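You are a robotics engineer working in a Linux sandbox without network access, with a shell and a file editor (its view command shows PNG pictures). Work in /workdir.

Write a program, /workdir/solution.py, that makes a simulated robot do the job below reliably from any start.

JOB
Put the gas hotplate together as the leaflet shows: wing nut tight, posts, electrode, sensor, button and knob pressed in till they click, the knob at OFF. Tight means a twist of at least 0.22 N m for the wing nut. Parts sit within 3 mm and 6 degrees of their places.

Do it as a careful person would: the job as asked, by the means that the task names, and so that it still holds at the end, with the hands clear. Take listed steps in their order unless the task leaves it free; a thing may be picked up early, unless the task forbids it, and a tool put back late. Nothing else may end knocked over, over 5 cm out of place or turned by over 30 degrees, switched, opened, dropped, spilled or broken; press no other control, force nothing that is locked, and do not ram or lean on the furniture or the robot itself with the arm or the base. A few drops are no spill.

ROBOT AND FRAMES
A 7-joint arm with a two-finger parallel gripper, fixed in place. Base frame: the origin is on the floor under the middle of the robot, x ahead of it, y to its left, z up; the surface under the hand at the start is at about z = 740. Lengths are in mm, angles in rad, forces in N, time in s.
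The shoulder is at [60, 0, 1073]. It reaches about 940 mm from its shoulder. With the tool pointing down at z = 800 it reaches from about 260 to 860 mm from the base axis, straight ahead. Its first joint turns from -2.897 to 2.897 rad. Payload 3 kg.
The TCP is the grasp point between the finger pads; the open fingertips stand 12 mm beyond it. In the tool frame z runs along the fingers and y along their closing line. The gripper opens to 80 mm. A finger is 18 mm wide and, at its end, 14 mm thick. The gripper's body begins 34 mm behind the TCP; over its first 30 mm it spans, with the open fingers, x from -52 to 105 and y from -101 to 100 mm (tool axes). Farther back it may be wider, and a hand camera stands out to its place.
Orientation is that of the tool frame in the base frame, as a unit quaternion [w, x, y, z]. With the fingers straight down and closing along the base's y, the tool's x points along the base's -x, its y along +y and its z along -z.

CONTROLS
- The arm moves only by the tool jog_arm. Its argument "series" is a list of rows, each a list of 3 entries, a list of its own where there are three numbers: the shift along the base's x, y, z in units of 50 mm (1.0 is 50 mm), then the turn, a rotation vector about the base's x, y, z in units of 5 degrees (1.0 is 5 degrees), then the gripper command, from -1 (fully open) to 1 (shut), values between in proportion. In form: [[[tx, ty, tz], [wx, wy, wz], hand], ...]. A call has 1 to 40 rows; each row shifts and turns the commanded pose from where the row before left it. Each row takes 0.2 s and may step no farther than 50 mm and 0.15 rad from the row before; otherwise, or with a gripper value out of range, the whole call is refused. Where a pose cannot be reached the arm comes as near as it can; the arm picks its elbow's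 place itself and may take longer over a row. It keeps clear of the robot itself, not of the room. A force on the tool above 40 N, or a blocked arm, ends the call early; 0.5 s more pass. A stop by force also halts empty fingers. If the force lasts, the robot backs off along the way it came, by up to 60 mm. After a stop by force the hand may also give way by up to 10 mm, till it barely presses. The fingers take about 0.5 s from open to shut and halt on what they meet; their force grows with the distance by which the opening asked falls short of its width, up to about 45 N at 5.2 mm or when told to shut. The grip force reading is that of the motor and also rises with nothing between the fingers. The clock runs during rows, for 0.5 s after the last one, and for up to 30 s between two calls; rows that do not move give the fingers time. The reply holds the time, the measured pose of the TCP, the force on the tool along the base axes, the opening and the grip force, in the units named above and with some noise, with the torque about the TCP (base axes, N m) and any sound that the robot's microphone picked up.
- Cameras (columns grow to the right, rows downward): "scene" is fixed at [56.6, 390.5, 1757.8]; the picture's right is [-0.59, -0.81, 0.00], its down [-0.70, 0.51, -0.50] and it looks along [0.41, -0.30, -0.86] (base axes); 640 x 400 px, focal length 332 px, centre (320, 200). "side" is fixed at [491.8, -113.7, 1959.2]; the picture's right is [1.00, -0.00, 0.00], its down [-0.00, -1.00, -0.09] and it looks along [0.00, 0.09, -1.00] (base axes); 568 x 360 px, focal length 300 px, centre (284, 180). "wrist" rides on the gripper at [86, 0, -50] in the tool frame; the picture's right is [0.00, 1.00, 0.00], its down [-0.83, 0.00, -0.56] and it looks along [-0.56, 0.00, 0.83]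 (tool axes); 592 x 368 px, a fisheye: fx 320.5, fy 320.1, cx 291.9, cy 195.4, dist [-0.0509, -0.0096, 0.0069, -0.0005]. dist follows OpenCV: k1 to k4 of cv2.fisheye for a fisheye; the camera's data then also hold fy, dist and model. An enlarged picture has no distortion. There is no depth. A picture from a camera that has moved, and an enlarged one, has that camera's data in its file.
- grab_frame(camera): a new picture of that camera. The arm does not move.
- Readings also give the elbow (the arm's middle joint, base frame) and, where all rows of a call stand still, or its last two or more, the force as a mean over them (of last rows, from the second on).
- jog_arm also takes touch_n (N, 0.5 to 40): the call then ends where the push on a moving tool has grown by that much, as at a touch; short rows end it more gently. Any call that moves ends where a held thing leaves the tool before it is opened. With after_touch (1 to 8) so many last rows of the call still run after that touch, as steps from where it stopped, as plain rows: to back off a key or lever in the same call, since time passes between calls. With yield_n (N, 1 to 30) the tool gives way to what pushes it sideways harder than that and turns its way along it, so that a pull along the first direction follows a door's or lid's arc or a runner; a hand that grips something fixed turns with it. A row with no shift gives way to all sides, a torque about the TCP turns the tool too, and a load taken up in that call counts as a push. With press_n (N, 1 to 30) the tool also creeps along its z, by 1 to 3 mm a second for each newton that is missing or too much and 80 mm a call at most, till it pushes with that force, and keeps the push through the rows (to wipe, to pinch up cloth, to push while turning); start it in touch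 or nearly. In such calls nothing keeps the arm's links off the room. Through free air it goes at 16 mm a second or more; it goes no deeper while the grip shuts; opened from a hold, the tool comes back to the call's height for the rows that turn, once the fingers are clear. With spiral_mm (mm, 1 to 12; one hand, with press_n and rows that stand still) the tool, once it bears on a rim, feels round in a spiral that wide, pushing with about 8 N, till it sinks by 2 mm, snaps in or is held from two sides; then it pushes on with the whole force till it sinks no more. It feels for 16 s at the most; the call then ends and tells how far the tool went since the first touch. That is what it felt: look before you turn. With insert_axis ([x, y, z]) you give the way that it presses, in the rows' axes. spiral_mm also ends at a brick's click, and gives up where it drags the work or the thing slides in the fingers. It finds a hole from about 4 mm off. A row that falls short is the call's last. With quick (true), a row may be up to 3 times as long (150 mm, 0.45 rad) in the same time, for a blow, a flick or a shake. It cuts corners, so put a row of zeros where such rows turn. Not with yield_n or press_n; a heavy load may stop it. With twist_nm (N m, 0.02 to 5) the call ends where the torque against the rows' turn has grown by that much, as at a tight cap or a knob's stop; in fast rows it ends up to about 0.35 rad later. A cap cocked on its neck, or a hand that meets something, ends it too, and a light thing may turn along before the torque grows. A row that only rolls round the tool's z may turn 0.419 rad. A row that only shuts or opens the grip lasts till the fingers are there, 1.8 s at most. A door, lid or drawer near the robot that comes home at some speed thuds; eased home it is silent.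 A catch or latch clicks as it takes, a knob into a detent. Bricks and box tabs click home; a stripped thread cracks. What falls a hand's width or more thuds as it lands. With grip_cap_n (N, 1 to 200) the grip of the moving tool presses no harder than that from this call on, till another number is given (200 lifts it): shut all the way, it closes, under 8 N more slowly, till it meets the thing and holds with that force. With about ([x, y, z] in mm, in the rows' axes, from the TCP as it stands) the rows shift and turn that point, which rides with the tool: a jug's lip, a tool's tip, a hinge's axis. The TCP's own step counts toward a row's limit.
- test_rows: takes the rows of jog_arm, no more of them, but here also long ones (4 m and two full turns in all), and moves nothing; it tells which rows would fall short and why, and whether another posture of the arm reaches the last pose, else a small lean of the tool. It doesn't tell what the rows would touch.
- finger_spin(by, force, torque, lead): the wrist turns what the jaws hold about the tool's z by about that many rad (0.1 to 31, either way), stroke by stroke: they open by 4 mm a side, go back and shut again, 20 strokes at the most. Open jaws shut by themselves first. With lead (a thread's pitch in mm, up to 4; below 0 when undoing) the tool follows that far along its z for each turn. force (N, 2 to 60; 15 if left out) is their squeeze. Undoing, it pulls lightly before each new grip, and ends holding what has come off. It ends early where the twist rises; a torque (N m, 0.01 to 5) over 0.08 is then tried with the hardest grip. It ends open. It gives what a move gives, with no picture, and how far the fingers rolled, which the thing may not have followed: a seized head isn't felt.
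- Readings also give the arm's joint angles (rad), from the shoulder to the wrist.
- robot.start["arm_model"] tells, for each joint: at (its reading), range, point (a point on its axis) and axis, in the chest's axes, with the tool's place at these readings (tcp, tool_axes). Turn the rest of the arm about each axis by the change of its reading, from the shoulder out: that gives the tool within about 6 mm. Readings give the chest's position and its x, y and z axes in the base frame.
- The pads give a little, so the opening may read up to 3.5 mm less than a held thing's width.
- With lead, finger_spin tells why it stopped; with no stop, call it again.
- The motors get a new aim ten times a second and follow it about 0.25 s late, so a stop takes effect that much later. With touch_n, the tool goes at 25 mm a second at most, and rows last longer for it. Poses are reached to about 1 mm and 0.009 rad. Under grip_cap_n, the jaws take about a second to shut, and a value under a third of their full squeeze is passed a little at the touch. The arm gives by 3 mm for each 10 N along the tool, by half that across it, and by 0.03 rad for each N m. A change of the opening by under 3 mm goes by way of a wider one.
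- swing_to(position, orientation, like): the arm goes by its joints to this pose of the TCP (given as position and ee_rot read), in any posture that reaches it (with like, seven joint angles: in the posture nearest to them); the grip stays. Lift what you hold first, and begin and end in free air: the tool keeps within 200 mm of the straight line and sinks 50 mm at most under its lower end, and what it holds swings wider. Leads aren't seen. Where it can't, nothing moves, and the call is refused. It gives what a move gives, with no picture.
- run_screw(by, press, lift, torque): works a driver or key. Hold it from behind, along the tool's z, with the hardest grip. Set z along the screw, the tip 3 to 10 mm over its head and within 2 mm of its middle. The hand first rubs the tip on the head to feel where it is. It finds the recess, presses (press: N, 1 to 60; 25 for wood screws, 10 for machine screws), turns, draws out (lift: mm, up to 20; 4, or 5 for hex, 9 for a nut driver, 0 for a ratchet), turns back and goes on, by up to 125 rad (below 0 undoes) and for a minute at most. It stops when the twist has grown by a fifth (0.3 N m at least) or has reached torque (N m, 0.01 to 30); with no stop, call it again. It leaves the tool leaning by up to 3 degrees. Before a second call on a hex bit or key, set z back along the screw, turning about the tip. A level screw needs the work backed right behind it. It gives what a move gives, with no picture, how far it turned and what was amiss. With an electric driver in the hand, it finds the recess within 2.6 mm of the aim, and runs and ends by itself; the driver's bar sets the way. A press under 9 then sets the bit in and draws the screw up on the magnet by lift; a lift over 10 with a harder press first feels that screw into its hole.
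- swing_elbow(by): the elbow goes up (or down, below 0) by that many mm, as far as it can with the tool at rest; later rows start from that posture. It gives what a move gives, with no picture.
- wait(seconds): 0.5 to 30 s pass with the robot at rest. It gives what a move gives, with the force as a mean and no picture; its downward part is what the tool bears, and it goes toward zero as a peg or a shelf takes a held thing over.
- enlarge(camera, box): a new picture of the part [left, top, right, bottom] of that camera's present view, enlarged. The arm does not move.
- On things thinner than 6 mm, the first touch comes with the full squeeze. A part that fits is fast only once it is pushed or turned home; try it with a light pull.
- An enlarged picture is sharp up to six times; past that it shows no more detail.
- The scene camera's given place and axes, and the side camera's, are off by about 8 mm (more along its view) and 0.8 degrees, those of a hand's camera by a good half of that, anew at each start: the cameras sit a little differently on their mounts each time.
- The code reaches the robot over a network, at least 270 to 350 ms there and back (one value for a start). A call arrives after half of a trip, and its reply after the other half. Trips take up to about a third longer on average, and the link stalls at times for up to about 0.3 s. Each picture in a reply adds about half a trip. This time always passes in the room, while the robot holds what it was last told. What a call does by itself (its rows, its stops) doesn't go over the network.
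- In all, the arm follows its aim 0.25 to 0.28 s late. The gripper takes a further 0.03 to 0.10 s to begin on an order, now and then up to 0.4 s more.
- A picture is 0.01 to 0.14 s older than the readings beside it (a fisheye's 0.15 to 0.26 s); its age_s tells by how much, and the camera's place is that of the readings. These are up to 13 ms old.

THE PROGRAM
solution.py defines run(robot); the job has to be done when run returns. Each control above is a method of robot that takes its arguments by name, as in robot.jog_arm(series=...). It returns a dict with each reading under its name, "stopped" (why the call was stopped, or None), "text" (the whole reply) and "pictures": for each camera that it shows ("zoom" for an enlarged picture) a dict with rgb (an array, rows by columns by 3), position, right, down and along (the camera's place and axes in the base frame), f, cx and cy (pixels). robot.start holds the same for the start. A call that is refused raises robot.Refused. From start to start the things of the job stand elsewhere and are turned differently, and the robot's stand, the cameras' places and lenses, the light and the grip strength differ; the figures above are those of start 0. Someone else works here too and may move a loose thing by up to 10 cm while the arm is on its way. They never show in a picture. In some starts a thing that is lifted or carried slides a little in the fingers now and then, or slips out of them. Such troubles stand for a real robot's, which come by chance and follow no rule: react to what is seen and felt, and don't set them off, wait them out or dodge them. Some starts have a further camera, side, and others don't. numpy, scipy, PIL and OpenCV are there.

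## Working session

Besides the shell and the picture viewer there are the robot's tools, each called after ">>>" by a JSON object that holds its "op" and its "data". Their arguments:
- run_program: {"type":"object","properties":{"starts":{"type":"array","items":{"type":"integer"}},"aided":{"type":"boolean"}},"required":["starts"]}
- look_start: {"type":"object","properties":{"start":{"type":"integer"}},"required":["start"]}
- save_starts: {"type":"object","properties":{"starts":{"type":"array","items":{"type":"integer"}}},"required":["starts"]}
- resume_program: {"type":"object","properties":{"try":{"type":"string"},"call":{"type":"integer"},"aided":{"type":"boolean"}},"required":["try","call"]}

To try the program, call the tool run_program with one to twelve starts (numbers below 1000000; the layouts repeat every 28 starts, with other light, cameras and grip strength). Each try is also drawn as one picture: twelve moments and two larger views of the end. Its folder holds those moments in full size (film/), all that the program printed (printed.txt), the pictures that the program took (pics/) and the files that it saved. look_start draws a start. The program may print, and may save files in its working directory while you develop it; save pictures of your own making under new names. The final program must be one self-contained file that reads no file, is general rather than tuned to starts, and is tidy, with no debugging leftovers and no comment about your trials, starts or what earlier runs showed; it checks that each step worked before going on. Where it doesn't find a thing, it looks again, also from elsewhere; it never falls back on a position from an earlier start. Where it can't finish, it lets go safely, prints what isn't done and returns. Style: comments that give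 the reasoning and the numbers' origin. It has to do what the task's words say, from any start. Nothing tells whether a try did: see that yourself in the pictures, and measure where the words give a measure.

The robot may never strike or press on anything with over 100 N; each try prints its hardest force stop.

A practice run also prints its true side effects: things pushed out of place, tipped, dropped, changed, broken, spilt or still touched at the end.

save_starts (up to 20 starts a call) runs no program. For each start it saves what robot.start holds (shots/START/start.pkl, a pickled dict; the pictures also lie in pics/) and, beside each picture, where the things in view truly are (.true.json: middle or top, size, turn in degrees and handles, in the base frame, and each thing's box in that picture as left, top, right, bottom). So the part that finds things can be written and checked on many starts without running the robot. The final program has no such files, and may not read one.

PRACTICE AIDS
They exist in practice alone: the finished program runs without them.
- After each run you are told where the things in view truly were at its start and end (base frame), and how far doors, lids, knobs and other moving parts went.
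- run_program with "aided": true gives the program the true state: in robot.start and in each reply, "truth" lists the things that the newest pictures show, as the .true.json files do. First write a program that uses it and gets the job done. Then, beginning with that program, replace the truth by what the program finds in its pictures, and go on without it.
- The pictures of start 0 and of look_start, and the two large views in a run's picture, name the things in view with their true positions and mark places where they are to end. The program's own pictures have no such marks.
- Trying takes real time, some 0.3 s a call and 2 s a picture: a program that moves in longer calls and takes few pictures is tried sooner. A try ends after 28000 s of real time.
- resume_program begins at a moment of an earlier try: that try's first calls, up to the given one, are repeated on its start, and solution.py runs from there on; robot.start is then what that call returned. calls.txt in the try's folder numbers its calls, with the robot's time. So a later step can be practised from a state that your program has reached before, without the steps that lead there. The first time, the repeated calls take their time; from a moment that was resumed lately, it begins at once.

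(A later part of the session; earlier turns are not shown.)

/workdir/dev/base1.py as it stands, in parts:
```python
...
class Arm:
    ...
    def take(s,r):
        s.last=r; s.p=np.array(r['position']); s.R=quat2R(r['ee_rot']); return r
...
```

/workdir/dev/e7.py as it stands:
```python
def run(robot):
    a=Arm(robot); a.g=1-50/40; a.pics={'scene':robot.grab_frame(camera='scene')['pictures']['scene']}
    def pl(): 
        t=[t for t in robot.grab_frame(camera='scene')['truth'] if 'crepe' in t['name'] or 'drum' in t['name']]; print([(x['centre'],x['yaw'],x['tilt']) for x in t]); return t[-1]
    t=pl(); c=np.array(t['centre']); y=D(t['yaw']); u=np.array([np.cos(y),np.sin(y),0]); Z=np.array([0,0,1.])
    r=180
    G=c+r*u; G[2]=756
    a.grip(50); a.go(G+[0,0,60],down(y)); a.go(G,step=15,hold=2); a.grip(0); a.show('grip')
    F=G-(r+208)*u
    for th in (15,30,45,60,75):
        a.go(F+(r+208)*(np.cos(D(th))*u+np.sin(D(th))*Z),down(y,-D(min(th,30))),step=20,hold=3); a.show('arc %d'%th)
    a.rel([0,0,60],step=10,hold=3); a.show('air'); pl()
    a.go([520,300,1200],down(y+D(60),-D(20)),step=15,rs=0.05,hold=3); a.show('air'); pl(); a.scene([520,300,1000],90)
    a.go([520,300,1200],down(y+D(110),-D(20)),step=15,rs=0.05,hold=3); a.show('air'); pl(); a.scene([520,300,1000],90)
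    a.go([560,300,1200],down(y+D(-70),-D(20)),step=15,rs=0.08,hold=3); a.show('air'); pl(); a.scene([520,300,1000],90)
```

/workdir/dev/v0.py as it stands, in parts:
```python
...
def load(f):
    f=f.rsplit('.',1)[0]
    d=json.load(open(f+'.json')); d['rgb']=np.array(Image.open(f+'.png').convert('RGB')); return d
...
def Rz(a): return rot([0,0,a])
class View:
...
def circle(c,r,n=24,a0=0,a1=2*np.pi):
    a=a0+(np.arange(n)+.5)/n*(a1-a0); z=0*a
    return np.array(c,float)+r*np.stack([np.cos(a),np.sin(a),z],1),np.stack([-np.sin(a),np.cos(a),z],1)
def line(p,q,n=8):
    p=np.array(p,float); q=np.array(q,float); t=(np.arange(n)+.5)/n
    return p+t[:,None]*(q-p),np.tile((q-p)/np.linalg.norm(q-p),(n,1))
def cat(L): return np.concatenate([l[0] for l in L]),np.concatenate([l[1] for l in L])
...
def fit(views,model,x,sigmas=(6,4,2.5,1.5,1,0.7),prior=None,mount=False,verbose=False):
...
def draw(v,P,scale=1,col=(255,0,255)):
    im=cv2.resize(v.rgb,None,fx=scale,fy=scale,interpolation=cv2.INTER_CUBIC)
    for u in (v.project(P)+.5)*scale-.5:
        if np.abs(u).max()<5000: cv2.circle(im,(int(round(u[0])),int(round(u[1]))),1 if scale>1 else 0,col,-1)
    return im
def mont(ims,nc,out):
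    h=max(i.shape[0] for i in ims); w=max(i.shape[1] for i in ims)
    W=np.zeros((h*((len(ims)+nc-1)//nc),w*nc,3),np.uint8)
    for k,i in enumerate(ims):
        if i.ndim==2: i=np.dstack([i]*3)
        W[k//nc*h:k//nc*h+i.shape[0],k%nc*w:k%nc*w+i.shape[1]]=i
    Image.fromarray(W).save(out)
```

```bash
mkdir -p /workdir/dev/src; cd /workdir/dev/src; cat > 10_geometry.py <<'E'
import cv2
import numpy as np
from scipy import ndimage
from scipy.spatial.transform import Rotation

X, Y, Z = np.eye(3)
TABLE = 740.0  # height of the work surface, as the task gives it


class Trouble(Exception):
    """A step did not work; its caller looks again and retries, or gives up."""


# ---------------------------------------------------------------- geometry
# Poses are 4 x 4 matrices in mm; angles are in degrees unless said otherwise.

def move(x=0.0, y=0.0, z=0.0):
    pose = np.eye(4)
    pose[:3, 3] = x, y, z
    return pose


def turn(axis, degrees):
    pose = np.eye(4)
    pose[:3, :3] = cv2.Rodrigues(np.radians(degrees) * np.asarray(axis, float))[0]
    return pose


def twist(six):
    """The pose of a shift (mm) and a rotation vector (degrees)."""
    return move(*six[:3]) @ turn(six[3:6], 1.0)


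def upright(x, y, z, yaw=0.0):
    return move(x, y, z) @ turn(Z, yaw)


def pointing_down(yaw=0.0, pitch=0.0, roll=0.0):
    """Tool orientation; at yaw 0 the camera is on the -x side, and pitch raises it."""
    return turn(Z, yaw) @ turn(Y, pitch) @ turn(X, roll) @ np.diag([-1.0, 1.0, -1.0, 1.0])


def carry(pose, points):
    """Points through one pose, or through each of a stack of poses."""
    points = np.asarray(points, float)
    if pose.ndim == 2:
        return points @ pose[:3, :3].T + pose[:3, 3]
    return points @ pose[:, :3, :3].transpose(0, 2, 1) + pose[:, None, :3, 3]


def inverse(pose):
    return np.linalg.inv(pose)


def length(vectors):
    return np.linalg.norm(vectors, axis=-1)


def unit(vectors):
    return vectors / (length(vectors)[..., None] + 1e-9)


def yaw_of(pose):
    return np.degrees(np.arctan2(pose[1, 0], pose[0, 0]))


def tilt_of(pose):
    return np.degrees(np.arccos(np.clip(pose[2, 2], -1, 1)))


def wrapped(degrees, period=360):
    return (degrees + period / 2) % period - period / 2


def difference(goal, pose):
    """Shift (mm) and rotation vector (degrees), in base axes, from pose to goal."""
    spin = Rotation.from_matrix(goal[:3, :3] @ pose[:3, :3].T).as_rotvec()
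    return goal[:3, 3] - pose[:3, 3], np.degrees(spin)


def shell(low, high, spacing):
    """Points on the faces of a box."""
    axes = [np.linspace(a, b, int(np.ceil((b - a) / spacing)) + 1) for a, b in zip(low, high)]
    faces = []
    for k in range(3):
        ends = [axis[[0, -1]] if j == k else axis for j, axis in enumerate(axes)]
        faces.append(np.stack(np.meshgrid(*ends), -1).reshape(-1, 3))
    return np.unique(np.concatenate(faces), axis=0)


E
cat > 20_planner.py <<'E'
# ---------------------------------------------------------------- kinematics and clearance

class Kinematics:
    """Forward and inverse kinematics of the arm model, for many postures at once."""

    def __init__(self, start):
        model = start["arm_model"]
        chest = move(*start["chest position"])
        chest[:3, :3] = np.array(start["chest axes"]).T
        self.zero = np.array(model["at"])
        self.low, self.high = np.array(model["range"]).T
        self.points = carry(chest, model["point"])
        self.axes = unit(np.array(model["axis"]) @ chest[:3, :3].T)
        tool = move(*model["tcp"])
        tool[:3, :3] = Rotation.from_matrix(np.array(model["tool_axes"]).T).as_matrix()
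        self.tool = chest @ tool

    def forward(self, q):
        """Tool poses, and the point and the axis of each joint."""
        pose = np.tile(np.eye(4), (len(q), 1, 1))
        points, axes = [], []
        for point, axis, angle in zip(self.points, self.axes, (q - self.zero).T):
            points.append(pose[:, :3, :3] @ point + pose[:, :3, 3])
            axes.append(pose[:, :3, :3] @ axis)
            cross = np.cross(np.eye(3), axis)
            joint = np.tile(np.eye(4), (len(q), 1, 1))
            joint[:, :3, :3] += (np.sin(angle)[:, None, None] * cross
                                 + (1 - np.cos(angle))[:, None, None] * (cross @ cross))
            joint[:, :3, 3] = point - joint[:, :3, :3] @ point
            pose = pose @ joint
        return pose @ self.tool, np.stack(points, 1), np.stack(axes, 1)

    def jacobian(self, q):
        """Tool poses and Jacobians, with 300 mm weighed like one radian."""
        pose, points, axes = self.forward(q)
        linear = np.cross(axes, pose[:, None, :3, 3] - points) / 300
        return pose, np.concatenate([linear, axes], 2).transpose(0, 2, 1)

    def solve(self, goals, q, rounds=40, relax=0.25):
        """Damped least squares from q; the spare freedom backs away from the joints' ends."""
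        q = np.array(q, float)
        for k in range(rounds + 1):
            pose, jac = self.jacobian(q)
            spin = Rotation.from_matrix(goals[:, :3, :3] @ pose[:, :3, :3].transpose(0, 2, 1))
            error = np.hstack([(goals[:, :3, 3] - pose[:, :3, 3]) / 300, spin.as_rotvec()])
            if k == rounds:
                return q, length(error) < 0.004
            wish = 2 * (np.maximum(self.low + 0.6 - q, 0) - np.maximum(q - self.high + 0.6, 0))
            wish[:, 2] -= 0.4 * q[:, 2]  # keeps the elbow up
            wish *= relax if k < rounds - 6 else 0
            rest = error[..., None] - jac @ wish[..., None]
            square = jac @ jac.transpose(0, 2, 1) + 2e-3 * np.eye(6)
            step = wish + (jac.transpose(0, 2, 1) @ np.linalg.solve(square, rest))[..., 0]
            step *= np.minimum(1, 0.5 / (np.abs(step).max(1, keepdims=True) + 1e-9))
            q = np.clip(q + step, self.low, self.high)

    def strain(self, q):
        """Cost of a posture: near a joint's end, near a singular one, or with the elbow low."""
        room = np.minimum(q - self.low, self.high - q).min(1)
        agility = np.linalg.svd(self.jacobian(q)[1], compute_uv=False)[:, -1]
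        cost = 12 * np.maximum(0.45 - room, 0) + 20 * np.maximum(0.25 - agility, 0) + 0.5 * q[:, 2] ** 2
        return np.where((room > 0.08) & (agility > 0.07), cost, np.inf)

    def postures(self, goals):
        """The best of a few elbow-up postures for each pose, and its cost (inf: out of reach)."""
        offset = goals[:, :3, 3] - 200 * goals[:, :3, 2] - self.points[0]
        bearing = np.arctan2(offset[:, 1], offset[:, 0])
        yaw = np.arctan2(goals[:, 1, 0] * -1 - goals[:, 0, 1], goals[:, 1, 1] - goals[:, 0, 0])
        middle = (self.low[6] + self.high[6]) / 2
        seeds = []
        for swivel, extra in ((0, 0), (0.7, 0.7), (-0.7, -0.7)):
            q = np.tile([0, 0.2, swivel, 1.9, 0, 1.0, 0], (len(goals), 1))
            q[:, 0] = bearing - 0.8 * swivel
            q[:, 6] = middle + wrapped(bearing - yaw + extra - middle, 2 * np.pi)
            seeds.append(np.clip(q, self.low, self.high))
        q, solved = self.solve(np.tile(goals, (3, 1, 1)), np.concatenate(seeds))
        cost = np.where(solved, self.strain(q), np.inf).reshape(3, -1)
        best, each = cost.argmin(0), np.arange(len(goals))
        return q.reshape(3, -1, 7)[best, each], cost[best, each]

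    def links(self, q):
        """Centres of balls of 60 mm radius that cover the forearm and the wrist."""
        pose, points, axes = self.forward(q)
        elbow, wrist = points[:, 3], points[:, 5]
        balls = [elbow + t * (wrist - elbow) for t in (0, 0.35, 0.7, 1)]
        balls += [wrist + side * axes[:, 5] for side in (-70, 70)]
        balls += [pose[:, :3, 3] - back * pose[:, :3, 2] for back in (130, 200, 250)]
        return pose, np.stack(balls, 1)


# The gripper's body and its camera in the tool frame: the task's figures, with the
# corners found by touching the table at several leans.
PALM = np.concatenate([shell((-24, -97, -50), (24, 97, -35), 8),
                       shell((-32, -101, -100), (32, 101, -50), 12),
                       shell((-52, -25, -100), (-24, 25, -46), 10),
                       shell((32, -24, -100), (100, 24, -52), 8)])


def finger_points(opening):
    """Both fingers at this opening: 18 mm wide, 14 mm thick at the tip, 26 mm at the root."""
    points = shell((-9, 0, -34), (9, 14, 12), 4.6)
    points[:, 1] *= 1 + (12 - points[:, 2]) / 54
    points[:, 1] += opening / 2
    return np.concatenate([points, points * [1, -1, 1]])


class HeightMap:
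    """The highest thing over each 2 mm cell; hands come and go vertically, so that suffices."""
    CELL, CORNER, SIZE = 2.0, np.array([-300.0, -1200.0]), (800, 1200)

    def __init__(self):
        self.heights = np.full(self.SIZE, TABLE, np.float32)
        self.grown = {}

    def cells(self, points):
        index = np.rint((points[..., :2] - self.CORNER) / self.CELL).astype(np.int32)
        return np.clip(index[..., 0], 0, self.SIZE[0] - 1), np.clip(index[..., 1], 0, self.SIZE[1] - 1)

    def add(self, points):
        np.maximum.at(self.heights, self.cells(points), points[:, 2])

    def block(self, pose, low, high):
        self.add(carry(pose, shell(low, high, 1.4)))

    def disc(self, pose, radius, top, inner=0):
        points = shell((-radius, -radius, top), (radius, radius, top), 1.4)
        distance = length(points[:, :2])
        self.add(carry(pose, points[(distance <= radius) & (distance >= inner)]))

    def clears(self, points, aside, above):
        """For each set of points: are all that far beside and above everything?"""
        if aside not in self.grown:
            size = 2 * int(round(aside / self.CELL)) + 1
            shape = cv2.MORPH_ELLIPSE if aside < 30 else cv2.MORPH_RECT
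            self.grown[aside] = cv2.dilate(self.heights, cv2.getStructuringElement(shape, (size, size)))
        return (points[..., 2] - self.grown[aside][self.cells(points)]).min(-1) >= above

    def crowding(self, poses, opening):
        """Cost of the hand's nearness to things at each pose (inf: too near)."""
        fingers = carry(poses, finger_points(opening))
        cost = np.where(self.clears(fingers, 2, 0.8), 2.0 * ~self.clears(fingers, 4, 0.8), np.inf)
        free = np.isfinite(cost)
        if free.any():
            palm = carry(poses[free], PALM)
            extra = 3.0 * ~self.clears(palm, 10, 7) + 1.0 * ~self.clears(palm, 20, 7)
            cost[free] += np.where(self.clears(palm, 6, 3), extra, np.inf)
        return cost


E
cat > 30_hand.py <<'E'
# ---------------------------------------------------------------- motion

class Hand:
    """The robot's controls, with the pose that it was last told to take."""

    def __init__(self, robot):
        self.robot = robot
        self.kin = Kinematics(robot.start)
        self.opening = 80.0  # as commanded
        self.load = None  # points of the held thing in the tool frame
        self.held_width = 0.0
        self.snapped = False
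        self.note(robot.start)
        self.aim = self.pose

    def note(self, reply):
        w, x, y, z = reply["ee_rot"]
        self.pose = move(*reply["position"])
        self.pose[:3, :3] = Rotation.from_quat([x, y, z, w]).as_matrix()
        self.q = np.array(reply["joint angles"])
        self.width = reply["width"]
        self.force = np.array(reply.get("mean force", reply["wrist_force"]))
        self.snapped |= any(line.startswith("heard") and "snap" in line for line in reply["text"].split("\n"))
        if self.load is not None and self.width < self.held_width - 4:
            self.load = None
            self.aim = self.pose
            raise Trouble("the part slipped out of the fingers")
        return reply

    def rows(self, goals, step, settle):
        """Rows along straight lines through the goals: step mm and step / 6 degrees each at most."""
        rows, start, grip = [], self.aim, 1 - self.opening / 40
        for goal in goals:
            shift, spin = difference(goal, start)
            count = int(np.ceil(max(length(shift) / step, length(spin) / min(8, max(step / 6, 2)), 1e-6)))
            rows += [[(shift / count / 50).tolist(), (spin / count / 5).tolist(), grip]] * count
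            start = goal
        return rows + [[[0, 0, 0], [0, 0, 0], grip]] * settle

    def go(self, *goals, step=40, settle=0, **options):
        """Moves in straight lines; True if it got there without a stop."""
        rows = self.rows(goals, step, settle)
        for first in range(0, len(rows), 40):
            reply = self.note(self.robot.jog_arm(series=rows[first:first + 40], **options))
            short = "out of reach" in reply["text"] and length(difference(goals[-1], self.pose)[0]) > 3
            if reply["stopped"] or (short and first + 40 >= len(rows)):
                self.aim = self.pose
                return False
        self.aim = self.pose if "press_n" in options else goals[-1]
        return True

    def rise(self, height, **options):
        return self.go(move(z=height) @ self.aim, **options)

    def set_opening(self, opening, **options):
        self.opening = float(np.clip(opening, 0, 80))
        self.go(self.aim, settle=1, **options)

    def release(self, opening):
        self.load = None
        self.set_opening(opening)

    def path_is_free(self, world, start, end):
        """Is the straight line in joint space well clear, for the hand, its load and the arm?"""
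        count = int(np.abs(end - start).max() / 0.04) + 3
        poses, balls = self.kin.links(np.linspace(start, end, count))
        parts = [PALM[::3], finger_points(max(self.width, self.opening))[::5]]
        points = np.concatenate(parts + ([] if self.load is None else [self.load]))
        return world.clears(carry(poses, points), 20, 20).all() and world.clears(balls, 60, 70).all()

    def swing(self, goal, q):
        """One joint move, halved where swing_to's bounds (200 mm aside, 50 mm down) might bend it."""
        places = self.kin.forward(np.linspace(self.q, q, 9))[0][:, :3, 3]
        aside = length(places - np.linspace(places[0], places[-1], 9)).max()
        if aside > 150 or places[:, 2].min() < min(places[0, 2], places[-1, 2]) - 35:
            half = (self.q + q) / 2
            self.swing(self.kin.forward(half[None])[0][0], half)
            return self.swing(goal, q)
        x, y, z, w = Rotation.from_matrix(goal[:3, :3]).as_quat().tolist()
        try:
            reply = self.note(self.robot.swing_to(position=goal[:3, 3].tolist(), orientation=[w, x, y, z],
                                                  like=q.tolist()))
        except self.robot.Refused as refusal:
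            raise Trouble(f"the arm cannot swing there ({refusal})")
        self.aim = self.pose if reply["stopped"] else goal
        if reply["stopped"]:
            raise Trouble("the arm was stopped on its way")

    def travel(self, world, goal, q):
        """Goes up, across by the joints and down to goal, no higher than the things ask for."""
        ups = np.array([0, 30, 60, 100, 150, 210, 280])
        lifted = []
        for pose, posture in ((self.pose, self.q), (goal, q)):
            chain = [posture]
            for up in ups[1:]:
                higher, solved = self.kin.solve((move(z=up) @ pose)[None], chain[-1][None], 10, 0)
                if not solved[0]:
                    break
                chain.append(higher[0])
            lifted.append([(up, posture) for up, posture in zip(ups, chain)
                           if self.path_is_free(world, posture, posture)])
        routes = sorted(((a, b) for a in lifted[0] for b in lifted[1]), key=lambda r: r[0][0] + r[1][0])
        for (up, start), (over, end) in routes:
            if self.path_is_free(world, start, end):
                if up and not self.rise(up, step=25):
                    raise Trouble("the hand could not rise")
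                self.swing(move(z=over) @ goal, end)
                if over and not self.go(goal, step=25):
                    raise Trouble("the hand could not come down")
                return
        raise Trouble("there is no free way")

    def rate(self, world, poses, opening):
        """Postures and costs for working at these poses and coming down on them from above."""
        cost = world.crowding(poses, opening)
        q = np.zeros((len(poses), 7))
        free = np.isfinite(cost)
        if free.any():
            q[free], strain = self.kin.postures(poses[free])
            above, solved = self.kin.solve(move(z=70) @ poses[free], q[free], 10, 0)
            clear = world.clears(self.kin.links(q[free])[1], 60, 65)
            cost[free] += np.where(solved & clear, np.maximum(strain, self.kin.strain(above)), np.inf)
        return q, cost


E
cd /workdir; cat > /tmp/t1.py <<'E'
import pickle,time,glob
src=''.join(open(f).read() for f in sorted(glob.glob('/workdir/dev/src/*.py')))
exec(src)
np.set_printoptions(precision=2,suppress=True,linewidth=200)
s=pickle.load(open('/workdir/shots/0/start.pkl','rb'))
k=Kinematics(s)
print(k.forward(np.array([[0.419, 0.55, -0.599, 2.114, 0.531, 0.625, 2.073],[-0.019, 0.464, -0.168, 2.136, 0.136, 0.545, 0.284]]))[0][:,:3,3])
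print(len(PALM),len(finger_points(20)))
G=np.array([move(621,-110,800)@pointing_down(y) for y in range(-180,180,20)])
t=time.time(); q,c=k.postures(G); print(time.time()-t); 
for y,a,b in zip(range(-180,180,20),q,c): print(y,a,round(b,2))
for p in (0,10,20,30,45):
    G=np.array([move(60+r,0,815)@pointing_down(0,-p) for r in range(760,960,20)]); print(p,k.postures(G)[1])
G=np.array([move(621,280,840)@pointing_down(y,75) for y in range(-180,180,30)]); print(k.postures(G)[1])
G=np.array([move(621,280,840)@pointing_down(y,-55) for y in range(-180,180,30)]); print(k.postures(G)[1])
G=np.tile(G,(50,1,1)); t=time.time(); k.postures(G); print(len(G),time.time()-t)
E
python3 /tmp/t1.py
```

```text
[[ 621.23 -109.5   830.38]
 [ 622.2  -110.34  828.39]]
1280 388
0.12515974044799805
-180 [-0.49  0.54  0.28  2.12 -0.29  0.51 -3.14] 0.04
-160 [-0.84  0.65  0.62  2.09 -0.66  0.61 -3.24] 0.73
-140 [ 0.57  0.71 -0.74  2.07  0.8   0.67  1.73] 1.49
-120 [ 0.24  0.57 -0.41  2.11  0.43  0.54  1.61] 0.08
-100 [-0.13  0.52 -0.06  2.13  0.06  0.5   1.51] 0.0
-80 [-0.19  0.52 -0.    2.13 -0.    0.49  1.2 ] 0.0
-60 [-0.19  0.52 -0.    2.13 -0.    0.49  0.85] 0.0
-40 [-0.19  0.52 -0.    2.13 -0.    0.49  0.5 ] 0.0
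-20 [-0.19  0.52 -0.    2.13 -0.    0.49  0.16] 0.0
0 [-0.19  0.52 -0.    2.13 -0.    0.49 -0.19] 0.0
20 [-0.19  0.52 -0.    2.13 -0.    0.49 -0.54] 0.0
40 [-0.19  0.52 -0.    2.13 -0.    0.49 -0.89] 0.0
60 [-0.19  0.52 -0.    2.13 -0.    0.49 -1.24] 0.0
80 [-0.19  0.52 -0.    2.13 -0.    0.49 -1.59] 0.0
100 [-0.19  0.52 -0.    2.13 -0.    0.49 -1.94] 0.0
120 [-0.19  0.52 -0.    2.13 -0.    0.49 -2.29] 0.0
140 [-0.19  0.52 -0.    2.13 -0.    0.49 -2.64] 0.0
160 [-0.19  0.52 -0.    2.13 -0.    0.49 -2.99] 0.0
0 [0.   0.94 3.02  inf  inf  inf  inf  inf  inf  inf]
10 [0.   0.   0.   1.36  inf  inf  inf  inf  inf  inf]
20 [0.   0.   0.   0.   0.48 2.86  inf  inf  inf  inf]
30 [0.   0.   0.   0.   0.   0.09 2.73  inf  inf  inf]
45 [2.14 1.53 0.9  0.22 0.   0.   0.   4.03  inf  inf]
[0.06  inf 0.   0.   0.   3.26  inf  inf  inf 0.57 0.   0.  ]
[ inf  inf  inf  inf 1.96 0.61 4.29  inf 0.   0.   0.   0.  ]
600 1.5028431415557861
```

```bash
cd /workdir; cat > /tmp/c.py <<'E'
import sys; sys.path.insert(0,'dev')
from v0 import *
F=sorted(glob.glob('runs/007_start0/pics/*_zoom.png'))
V=[View(load(f)) for f in F]
names='cx cy yaw rimz ro ri wr wb cr cb pr pb pz x0 x1 py panz'.split()
x0=[621.8,-110,-0.55,818,135,133,9,3.5,8,2.6,11,4.1,776,-210,-142,59,801]
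def model(x,v):
    p=dict(zip(names,x[6:])); R=Rz(np.radians(p['yaw'])); c=np.array([p['cx'],p['cy'],0]); cam=(v.c-c)@R
    L=[circle([0,0,p['rimz']],p['ro'],40),circle([0,0,p['rimz']],p['ri'],40)]
    L+=[circle([-72,0,782],p['wr'],16),circle([-72,0,782],p['wb'],10),circle([36,-62.35,782],p['cr'],16),circle([36,-62.35,782],p['cb'],10)]
    for a in(0,120,240):
        s=[118*np.cos(np.radians(a)),118*np.sin(np.radians(a)),p['pz']]
        L+=[circle(s,p['pr'],16),circle(s,p['pb'],10)]
    q=[[p['x0'],-p['py'],p['panz']],[p['x0'],p['py'],p['panz']],[p['x1'],p['py'],p['panz']],[p['x1'],-p['py'],p['panz']]]
    L+=[line(q[i],q[(i+1)%4],10) for i in range(4)]
    P,T=cat(L); return P@R.T+c,T@R.T
x=np.r_[np.load('/tmp/mount0.npy'),x0]
x,w,sd=fit(V,model,x,sigmas=(5,3,2,1.5,1,1,.7,.7),mount=True,prior=[10]*6+[5,5,2]+[3]*14)
print(x[:6],w); print({n:(round(a,2),round(b,2)) for n,a,b in zip(names,x[6:],sd[6:])})
np.save('/tmp/mount0b.npy',x[:6])
mont([draw(V[i],model(x,V[i])[0],1.5) for i in (0,7,14,20)],2,'/tmp/a.png')
E
python3 /tmp/c.py
```

```text
[ 2.59 -3.98 -0.5   0.71 -0.75 -0.39] 0.23202166628315113
{'cx': (np.float64(621.57), np.float64(0.02)), 'cy': (np.float64(-110.2), np.float64(0.02)), 'yaw': (np.float64(-0.57), np.float64(0.01)), 'rimz': (np.float64(817.51), np.float64(0.05)), 'ro': (np.float64(133.19), np.float64(0.03)), 'ri': (np.float64(133.19), np.float64(0.03)), 'wr': (np.float64(8.91), np.float64(0.02)), 'wb': (np.float64(3.28), np.float64(0.03)), 'cr': (np.float64(8.83), np.float64(0.04)), 'cb': (np.float64(3.04), np.float64(0.07)), 'pr': (np.float64(10.93), np.float64(0.02)), 'pb': (np.float64(4.1), np.float64(0.03)), 'pz': (np.float64(774.48), np.float64(0.04)), 'x0': (np.float64(-211.14), np.float64(0.03)), 'x1': (np.float64(-141.78), np.float64(0.04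)), 'py': (np.float64(61.59), np.float64(0.04)), 'panz': (np.float64(799.42), np.float64(0.05))}
```

View /tmp/a.png

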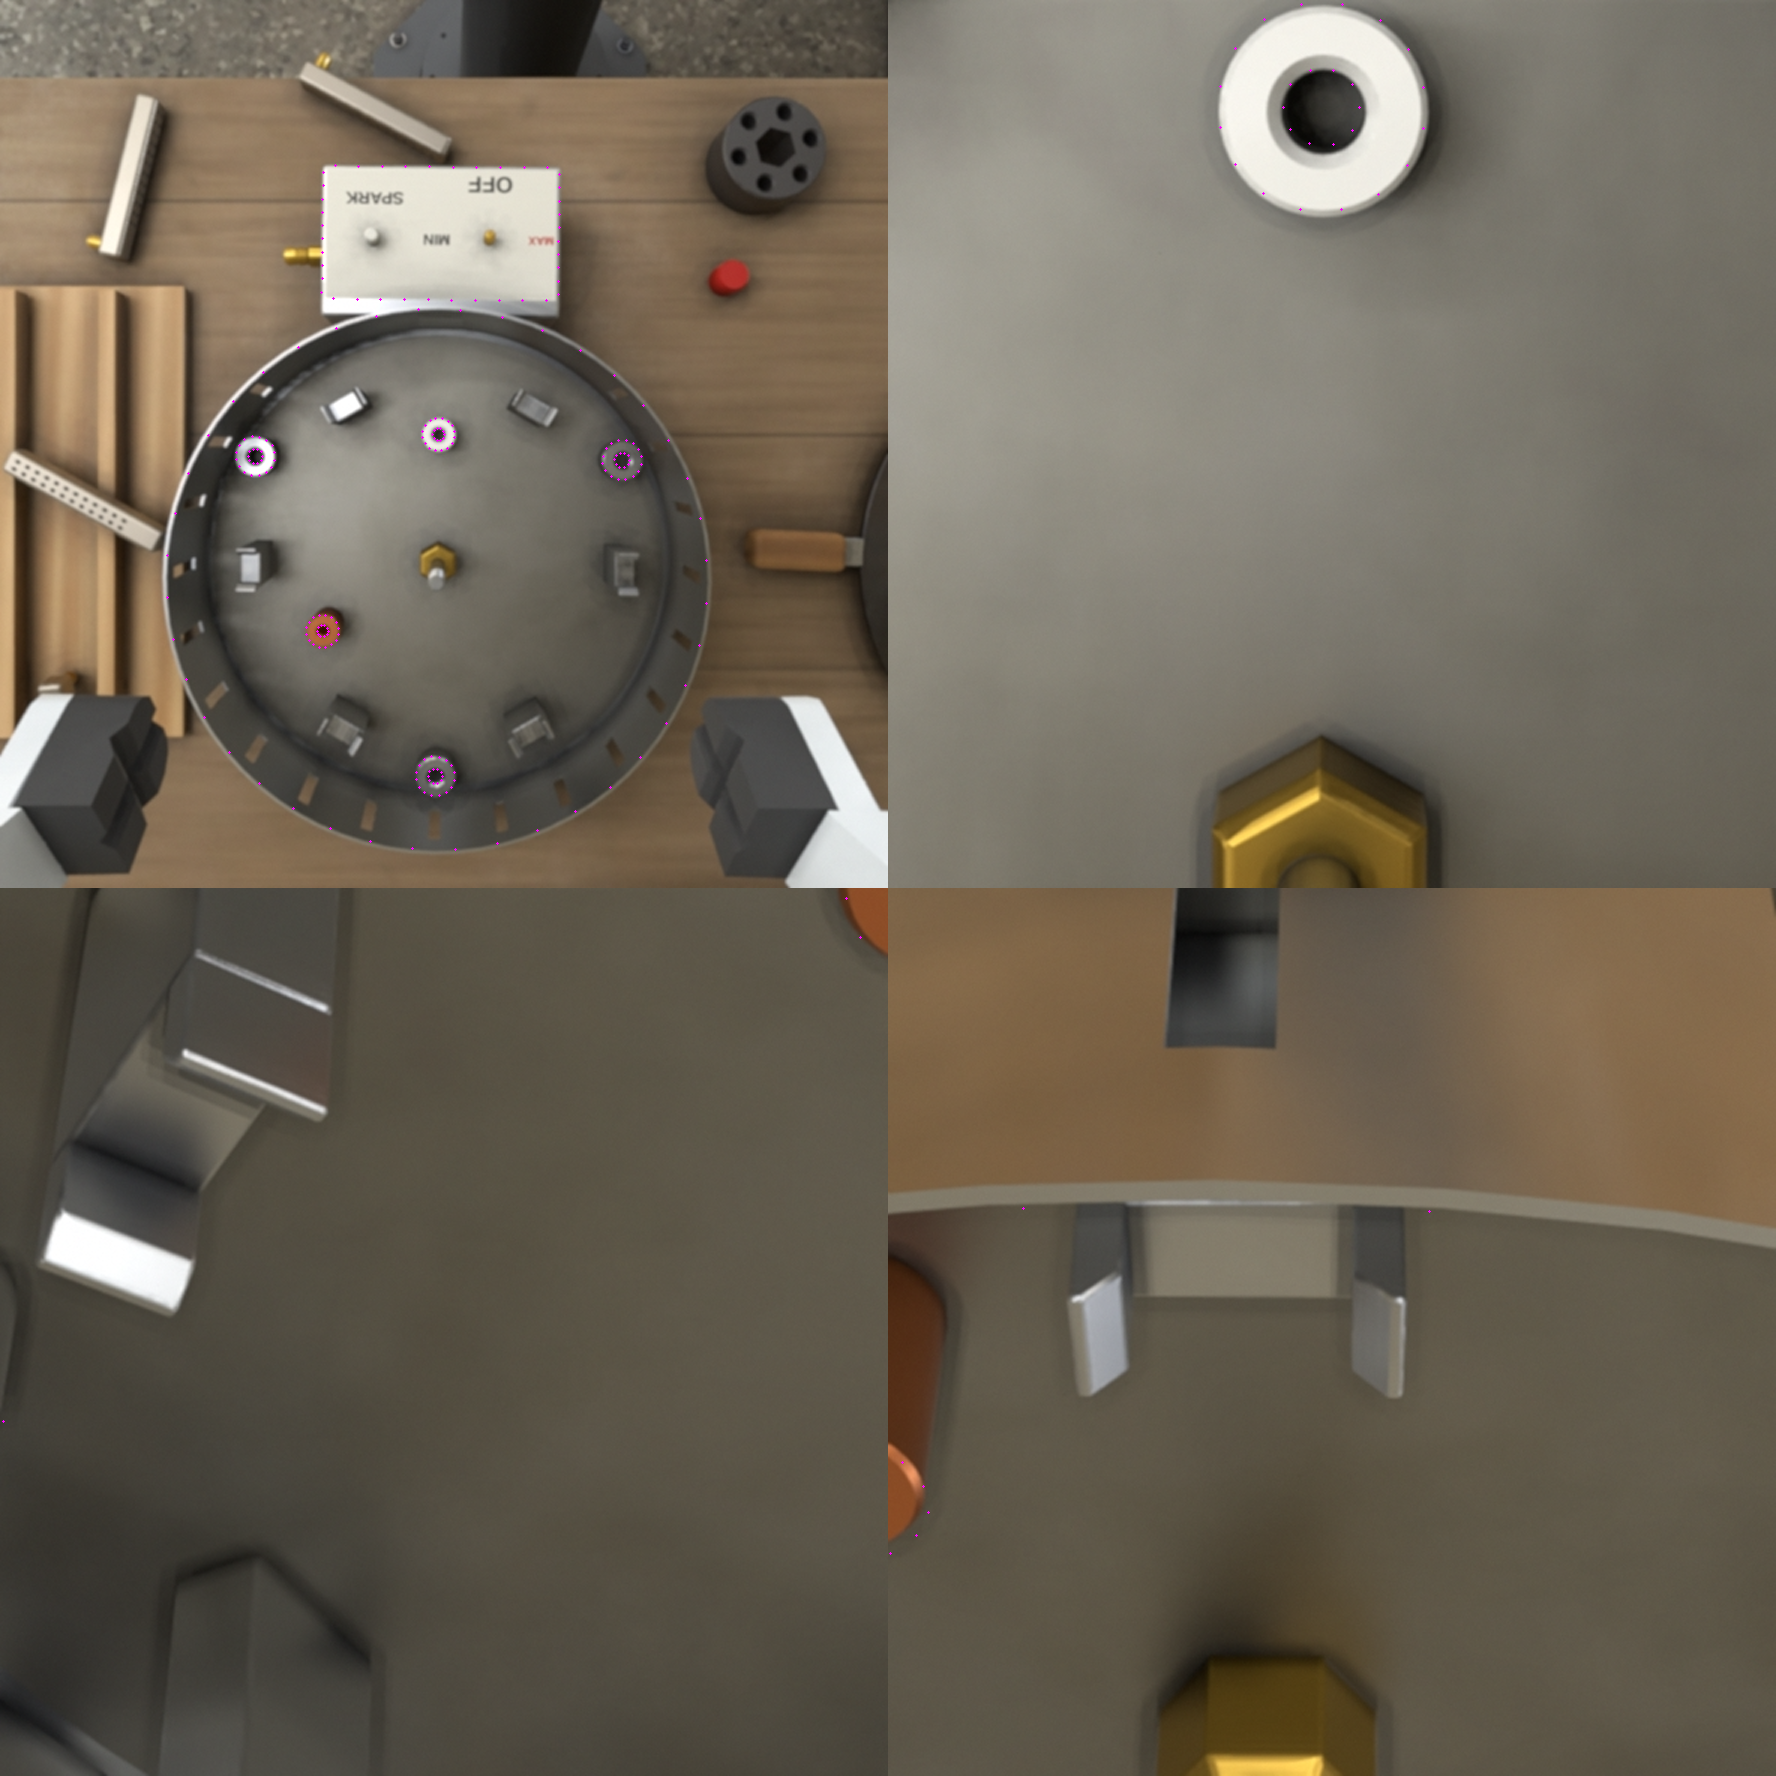

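```bash
cd /workdir; cat > /tmp/c.py <<'E'
import sys; sys.path.insert(0,'dev')
from v0 import *
F=sorted(glob.glob('runs/007_start0/pics/*_zoom.png'))
V=[View(load(f)) for f in F]
names='cx cy yaw rimz ro ri wr wb cb pr pb pz pbz wz wbz x0 x1 py panz'.split()
x0=[621.6,-110.2,-0.55,817.5,134.8,133.1,9,3.3,2.8,11,4.2,775.2,774.5,781.2,780.5,-211,-142,61.6,800]
def model(x,v):
    p=dict(zip(names,x[6:])); R=Rz(np.radians(p['yaw'])); c=np.array([p['cx'],p['cy'],0]); cam=(v.c-c)@R
    L=[circle([0,0,p['rimz']],p['ro'],40),circle([0,0,p['rimz']],p['ri'],40)]
    L+=[circle([-72,0,p['wz']],p['wr'],16),circle([-72,0,p['wbz']],p['wb'],10),circle([36,-62.35,p['wz']],p['wr'],16),circle([36,-62.35,p['wbz']],p['cb'],10)]
    for a in(0,120,240):
        s=[118*np.cos(np.radians(a)),118*np.sin(np.radians(a))]
        L+=[circle(s+[p['pz']],p['pr'],16),circle(s+[p['pbz']],p['pb'],10)]
    q=[[p['x0'],-p['py'],p['panz']],[p['x0'],p['py'],p['panz']],[p['x1'],p['py'],p['panz']],[p['x1'],-p['py'],p['panz']]]
    L+=[line(q[i],q[(i+1)%4],10) for i in range(4)]
    P,T=cat(L); return P@R.T+c,T@R.T
x=np.r_[np.load('/tmp/mount0b.npy'),x0]
x,w,sd=fit(V,model,x,sigmas=(1.5,1.5,1,1,1,.7,.7,.7),mount=True,prior=[10]*6+[5,5,2]+[3]*16)
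print(x[:6],w); print({n:float(round(a,2)) for n,a,b in zip(names,x[6:],sd[6:])})
np.save('/tmp/mount0c.npy',x[:6])
E
python3 /tmp/c.py
```

```text
[ 2.36 -4.61 -0.06  0.54 -0.62 -0.64] 0.2458074436884817
{'cx': 621.61, 'cy': -110.13, 'yaw': -0.54, 'rimz': 816.65, 'ro': 133.4, 'ri': 133.4, 'wr': 9.03, 'wb': 3.54, 'cb': 2.46, 'pr': 11.02, 'pb': 4.12, 'pz': 774.0, 'pbz': 773.45, 'wz': 780.36, 'wbz': 779.85, 'x0': -211.53, 'x1': -142.15, 'py': 61.52, 'panz': 799.02}
```

```bash
cd /workdir/dev/src; cat > 40_vision.py <<'E'
# ---------------------------------------------------------------- pictures and outline fitting

class View:
    """One wrist picture, with the camera's pose corrected for how it sits on its mount."""

    def __init__(self, picture, mount, hand):
        self.picture = picture
        self.rgb = np.ascontiguousarray(picture["rgb"])
        # The square root evens out contrast between dark and bright parts.
        self.tone = cv2.GaussianBlur(16 * np.sqrt(self.rgb.astype(np.float32) + 8), (0, 0), 0.7)
        u, _, vt = np.linalg.svd(np.array([picture["right"], picture["down"], picture["along"]]).T)
        self.nominal = move(*picture["position"])
        self.nominal[:3, :3] = u @ vt
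        self.pose = self.nominal @ mount
        self.tool = hand.pose
        self.open = np.zeros(self.rgb.shape[:2], np.uint8)
        self.open[3:-3, 3:-3] = 1
        for finger in np.split(finger_points(hand.width - 2) * [1.15, 1.03, 1], 2):
            self.hide(carry(hand.pose, finger))

    def hide(self, points):
        """Marks what these points enclose in the picture as not to be trusted."""
        hull = cv2.convexHull(np.rint(np.clip(self.project(points), -3000, 3000)).astype(np.int32))
        cv2.fillConvexPoly(self.open, hull, 0)

    def project(self, points):
        x, y, z = np.moveaxis((points - self.pose[:3, 3]) @ self.pose[:3, :3], -1, 0)
        lens = self.picture
        if "dist" in lens:
            radius = np.hypot(x, y) + 1e-9
            angle = np.minimum(np.arctan2(radius, z), 1.5)
            scale = angle * np.polyval([*lens["dist"][::-1], 1], angle ** 2) / radius
        else:
            scale = 1 / np.maximum(z, 1e-3)
        return np.stack([lens["cx"] - 0.5 + lens["f"] * scale * x,
                         lens["cy"] - 0.5 + lens.get("fy", lens["f"]) * scale * y], -1)

    def sample(self, image, pixels):
        flat = np.clip(pixels, -9, 2000).astype(np.float32).reshape(-1, pixels.shape[-2], 2)
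        found = cv2.remap(image, flat, None, cv2.INTER_LINEAR, borderMode=cv2.BORDER_REPLICATE)
        return found.reshape(pixels.shape[:-1] + image.shape[2:])

    def colours(self, points):
        """The colours at these points, and which of them are in view."""
        pixels = self.project(points)
        return self.sample(self.rgb, pixels).astype(np.float32), self.sample(self.open, pixels) > 0

    def edges(self, points, tangents, reach):
        """Edges across an outline: its pixels and normals, and each edge's offset and weight."""
        pixels = self.project(points)
        along = unit(self.project(points + 0.3 * tangents) - pixels)
        normals = along[:, ::-1] * [-1, 1]
        steps = np.arange(-reach - 1, reach + 1.01, 0.5)
        across = pixels[:, None] + steps[:, None] * normals[:, None]
        profile = sum(self.sample(self.tone, across + k * along[:, None]) for k in (-1.2, 0, 1.2)) / 3
        slope = length(profile[:, 2:] - profile[:, :-2])
        before, here, after = slope[:, :-2], slope[:, 1:-1], slope[:, 2:]
        peak = (here > before) & (here >= after)
        offsets = steps[2:-2] + peak * 0.25 * (before - after) / np.minimum(before - 2 * here + after, -1e-6)
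        # Slopes under 12 levels a pixel are mostly grain of the wood or of the picture.
        weights = peak * here ** 2 / (here ** 2 + 12 ** 2) * np.sqrt(here / 30)
        seen = self.sample(self.open, pixels) > 0
        return pixels[seen], normals[seen], offsets[seen], weights[seen], seen


def circle(x, y, z, radius, count=24, first=0.0, last=360.0):
    """An outline: rows of a point and its tangent."""
    angles = np.radians(first + (np.arange(count) + 0.5) / count * (last - first))
    cos, sin, zero = np.cos(angles), np.sin(angles), 0 * angles
    return np.stack([x + radius * cos, y + radius * sin, z + zero, -sin, cos, zero], 1)


def segment(start, end, count=8):
    start, end = np.asarray(start, float), np.asarray(end, float)
    share = (np.arange(count)[:, None] + 0.5) / count
    return np.hstack([start + share * (end - start), np.tile(unit(end - start), (count, 1))])


def polygon(corners, count=8):
    return np.vstack([segment(a, b, count) for a, b in zip(corners, np.roll(corners, -1, 0))])


def rectangle(x0, x1, y0, y1, z, count=8):
    return polygon([(x0, y0, z), (x1, y0, z), (x1, y1, z), (x0, y1, z)], count)


def flanks(eye, x, y, low, high, radius, count=6):
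    """The two silhouette lines of an upright cylinder as seen from the eye."""
    bearing = np.arctan2(eye[1] - y, eye[0] - x)
    half = np.arccos(min(radius / np.hypot(eye[0] - x, eye[1] - y), 1))
    sides = [(x + radius * np.cos(bearing + a), y + radius * np.sin(bearing + a)) for a in (-half, half)]
    return np.vstack([segment((*side, low), (*side, high), count) for side in sides])


def arc(eye, x, y, z, radius, near, count=10):
    """The part of a cylinder's rim that is on its silhouette: the near or the far side."""
    bearing = np.degrees(np.arctan2(eye[1] - y, eye[0] - x))
    half = np.degrees(np.arccos(min(radius / np.hypot(eye[0] - x, eye[1] - y), 1)))
    span = (bearing - half, bearing + half) if near else (bearing + half, bearing + 360 - half)
    return circle(x, y, z, radius, count, *span)


FLAT = (30, 30, 0.01, 0.01, 0.01, 20)  # how far a thing lying on a known level may differ from the guess
FINE = (6, 4, 2.5, 1.5, 1, 0.7)


def fit(views, outline, pose, slack=FLAT, sigmas=FINE, mount=None):
    """Moves a pose until its outline lies on edges in all views.

    outline(eye) gives the edges that can be seen from there, in the thing's own frame.
    Each point is drawn to the edges within about sigma pixels, with sigma shrinking.
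    Returns the pose and the share of the outline that found an edge; with a mount
    given, that is adjusted as well and returned third.
    """
    spread = np.r_[slack, (8, 8, 8, 1, 1, 1)][:6 if mount is None else 12]
    total, support = np.zeros(len(spread)), 0.0
    for sigma in sigmas:
        rows = []
        for view in views:
            model = outline(carry(inverse(pose), view.pose[:3, 3]))
            points = carry(pose, model[:, :3])
            pixels, normals, offsets, weights, seen = view.edges(
                points, model[:, 3:] @ pose[:3, :3].T, np.ceil(2.5 * sigma + 1))
            points = points[seen]
            pull = np.stack([((view.project(points + 0.1 * axis) - pixels) * normals).sum(1) * 10
                             for axis in (X, Y, Z)], 1)
            frames = [(pose, 1)] + ([] if mount is None else [(view.pose, -1)])
            jac = [sign * part @ frame[:3, :3] for frame, sign in frames
                   for part in (pull, np.radians(np.cross(points - frame[:3, 3], pull)))]
            rows.append((np.hstack(jac), offsets, weights))
        jac, offsets, weights = (np.concatenate(part) for part in zip(*rows))
        if len(jac) < 8:
            support = 0.0
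            break
        change = np.zeros(len(spread))
        for _ in range(6):
            near = weights * np.exp(-0.5 * ((offsets - (jac @ change)[:, None]) / sigma) ** 2)
            mass = near.sum(1)
            target, trust = (near * offsets).sum(1) / (mass + 1e-9), mass / (mass + 0.15)
            normal = (jac.T * trust) @ jac / sigma ** 2 + np.diag(spread ** -2.0)
            change = np.linalg.solve(normal, (jac.T * trust) @ target / sigma ** 2 - total / spread ** 2)
        total, support, pose = total + change, trust.mean(), pose @ twist(change)
        if mount is not None:
            mount = mount @ twist(change[6:])
            for view in views:
                view.pose = view.nominal @ mount
    return (pose, support) if mount is None else (pose, support, mount)


class Plan:
    """A grid on a level of the table, for seeing pictures as if from straight above."""

    def __init__(self, frame, xs, ys, cell):
        self.frame, self.cell = frame, cell
        self.xs, self.ys = np.arange(*xs, cell), np.arange(*ys, cell)

    def image(self, view, z):
        x, y = np.meshgrid(self.xs, self.ys)
        return view.colours(carry(self.frame, np.stack([x, y, 0 * x + z], -1)))

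    def field(self, views, z):
        """Edges as complex numbers of twice their direction, averaged over the views that see them."""
        total, count = 0, 0
        for view in views:
            colours, seen = self.image(view, z)
            tone = cv2.GaussianBlur(16 * np.sqrt(colours + 8), (0, 0), 0.8)
            slope = cv2.Sobel(tone, -1, 1, 0, scale=1 / 8) + 1j * cv2.Sobel(tone, -1, 0, 1, scale=1 / 8)
            square = (slope ** 2).sum(2)
            seen = ndimage.binary_erosion(seen, iterations=3)
            total, count = total + seen * square / (np.abs(square) + 7 ** 2), count + seen
        return total / np.maximum(count, 1)

    def match(self, field, outline, yaw=0.0):
        """How well an outline lies on edges of its own direction, for each place of its origin."""
        spin = turn(Z, yaw)
        points, tangents = carry(spin, outline[:, :3]), carry(spin, outline[:, 3:])
        index = np.rint(points[:, :2] / self.cell).astype(int)
        half = np.abs(index).max(0)
        kernel = np.zeros(2 * half[::-1] + 1, np.complex64)
        np.add.at(kernel, tuple((index + half).T[::-1]), -(tangents[:, 0] + 1j * tangents[:, 1]) ** 2)
        return sum(cv2.filter2D(part(field).astype(np.float32), -1, part(kernel).copy(),
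                                borderType=cv2.BORDER_CONSTANT) for part in (np.real, np.imag)) / len(points)

    def peaks(self, score, count, apart):
        """The best local maxima: rows, columns and their x and y in the frame."""
        top = score >= ndimage.maximum_filter(score, int(apart / self.cell))
        rows, columns = np.nonzero(top & (score > 0))
        order = np.argsort(-score[rows, columns])[:count]
        return [(r, c, self.xs[c], self.ys[r]) for r, c in zip(rows[order], columns[order])]


# The wrist camera in the tool frame, from the task's figures.
CAMERA = move(86, 0, -50) @ turn(Y, -34.15) @ turn(Z, 90)


class Eye:
    """Takes wrist pictures from chosen sides."""

    def __init__(self, hand):
        self.hand = hand
        self.mount = np.eye(4)

    def picture(self, target=None, radius=None):
        """The whole picture, or an enlarged one that holds a ball of that radius round the target."""
        robot = self.hand.robot
        if target is None:
            return View(robot.grab_frame(camera="wrist")["pictures"]["wrist"], self.mount, self.hand)
        lens = robot.start["pictures"]["wrist"]
        x, y, z = carry(inverse(self.hand.pose @ CAMERA @ self.mount), target)
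        scale = lens["f"] * np.arctan2(np.hypot(x, y), z) / (np.hypot(x, y) + 1e-9)
        height, width = lens["rgb"].shape[:2]
        half = int(np.clip(lens["f"] * np.arctan2(radius, length(np.array([x, y, z]))), 50, height // 2 - 1))
        u = int(np.clip(lens["cx"] + scale * x, half, width - half))
        v = int(np.clip(lens["cy"] + scale * y, half, height - half))
        reply = robot.enlarge(camera="wrist", box=[u - half, v - half, u + half, v + half])
        return View(reply["pictures"]["zoom"], self.mount, self.hand)

    def aim(self, world, target, distance, yaws, tilt=0.0):
        """Points the camera at the target, tilt degrees off the vertical, at the easiest of these yaws.

        The picture's rows then run along the yaw's y axis, and a tilt puts the camera on its -x side.
        Returns the yaw taken.
        """
        for reach, lean in ((distance, tilt), (distance, tilt + 15), (distance + 60, tilt + 15),
                            (distance + 120, tilt + 28)):
            back = move(*(-CAMERA[:3, 3] - reach * CAMERA[:3, 2]))
            poses = np.array([move(*target) @ pointing_down(yaw, 34.15 - lean) @ back for yaw in yaws])
            q, cost = self.hand.kin.postures(poses)
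            cost += 0.4 * length(q - self.hand.q) + 0.15 * np.arange(len(yaws))
            for k in np.argsort(cost):
                if cost[k] < 6 and self.hand.path_is_free(world, q[k], q[k]):
                    self.hand.travel(world, poses[k], q[k])
                    return yaws[k]
        raise Trouble("the camera cannot be brought there")


E
cat > ../head.py <<'E'
E
cd /workdir; python3 - <<'E'
import glob
exec(''.join(open(f).read() for f in sorted(glob.glob('/workdir/dev/src/*.py'))))
print(CAMERA.round(3))
E
```

```text
[[  0.     -0.828  -0.561  86.   ]
 [  1.      0.      0.      0.   ]
 [  0.     -0.561   0.828 -50.   ]
 [  0.      0.      0.      1.   ]]
```

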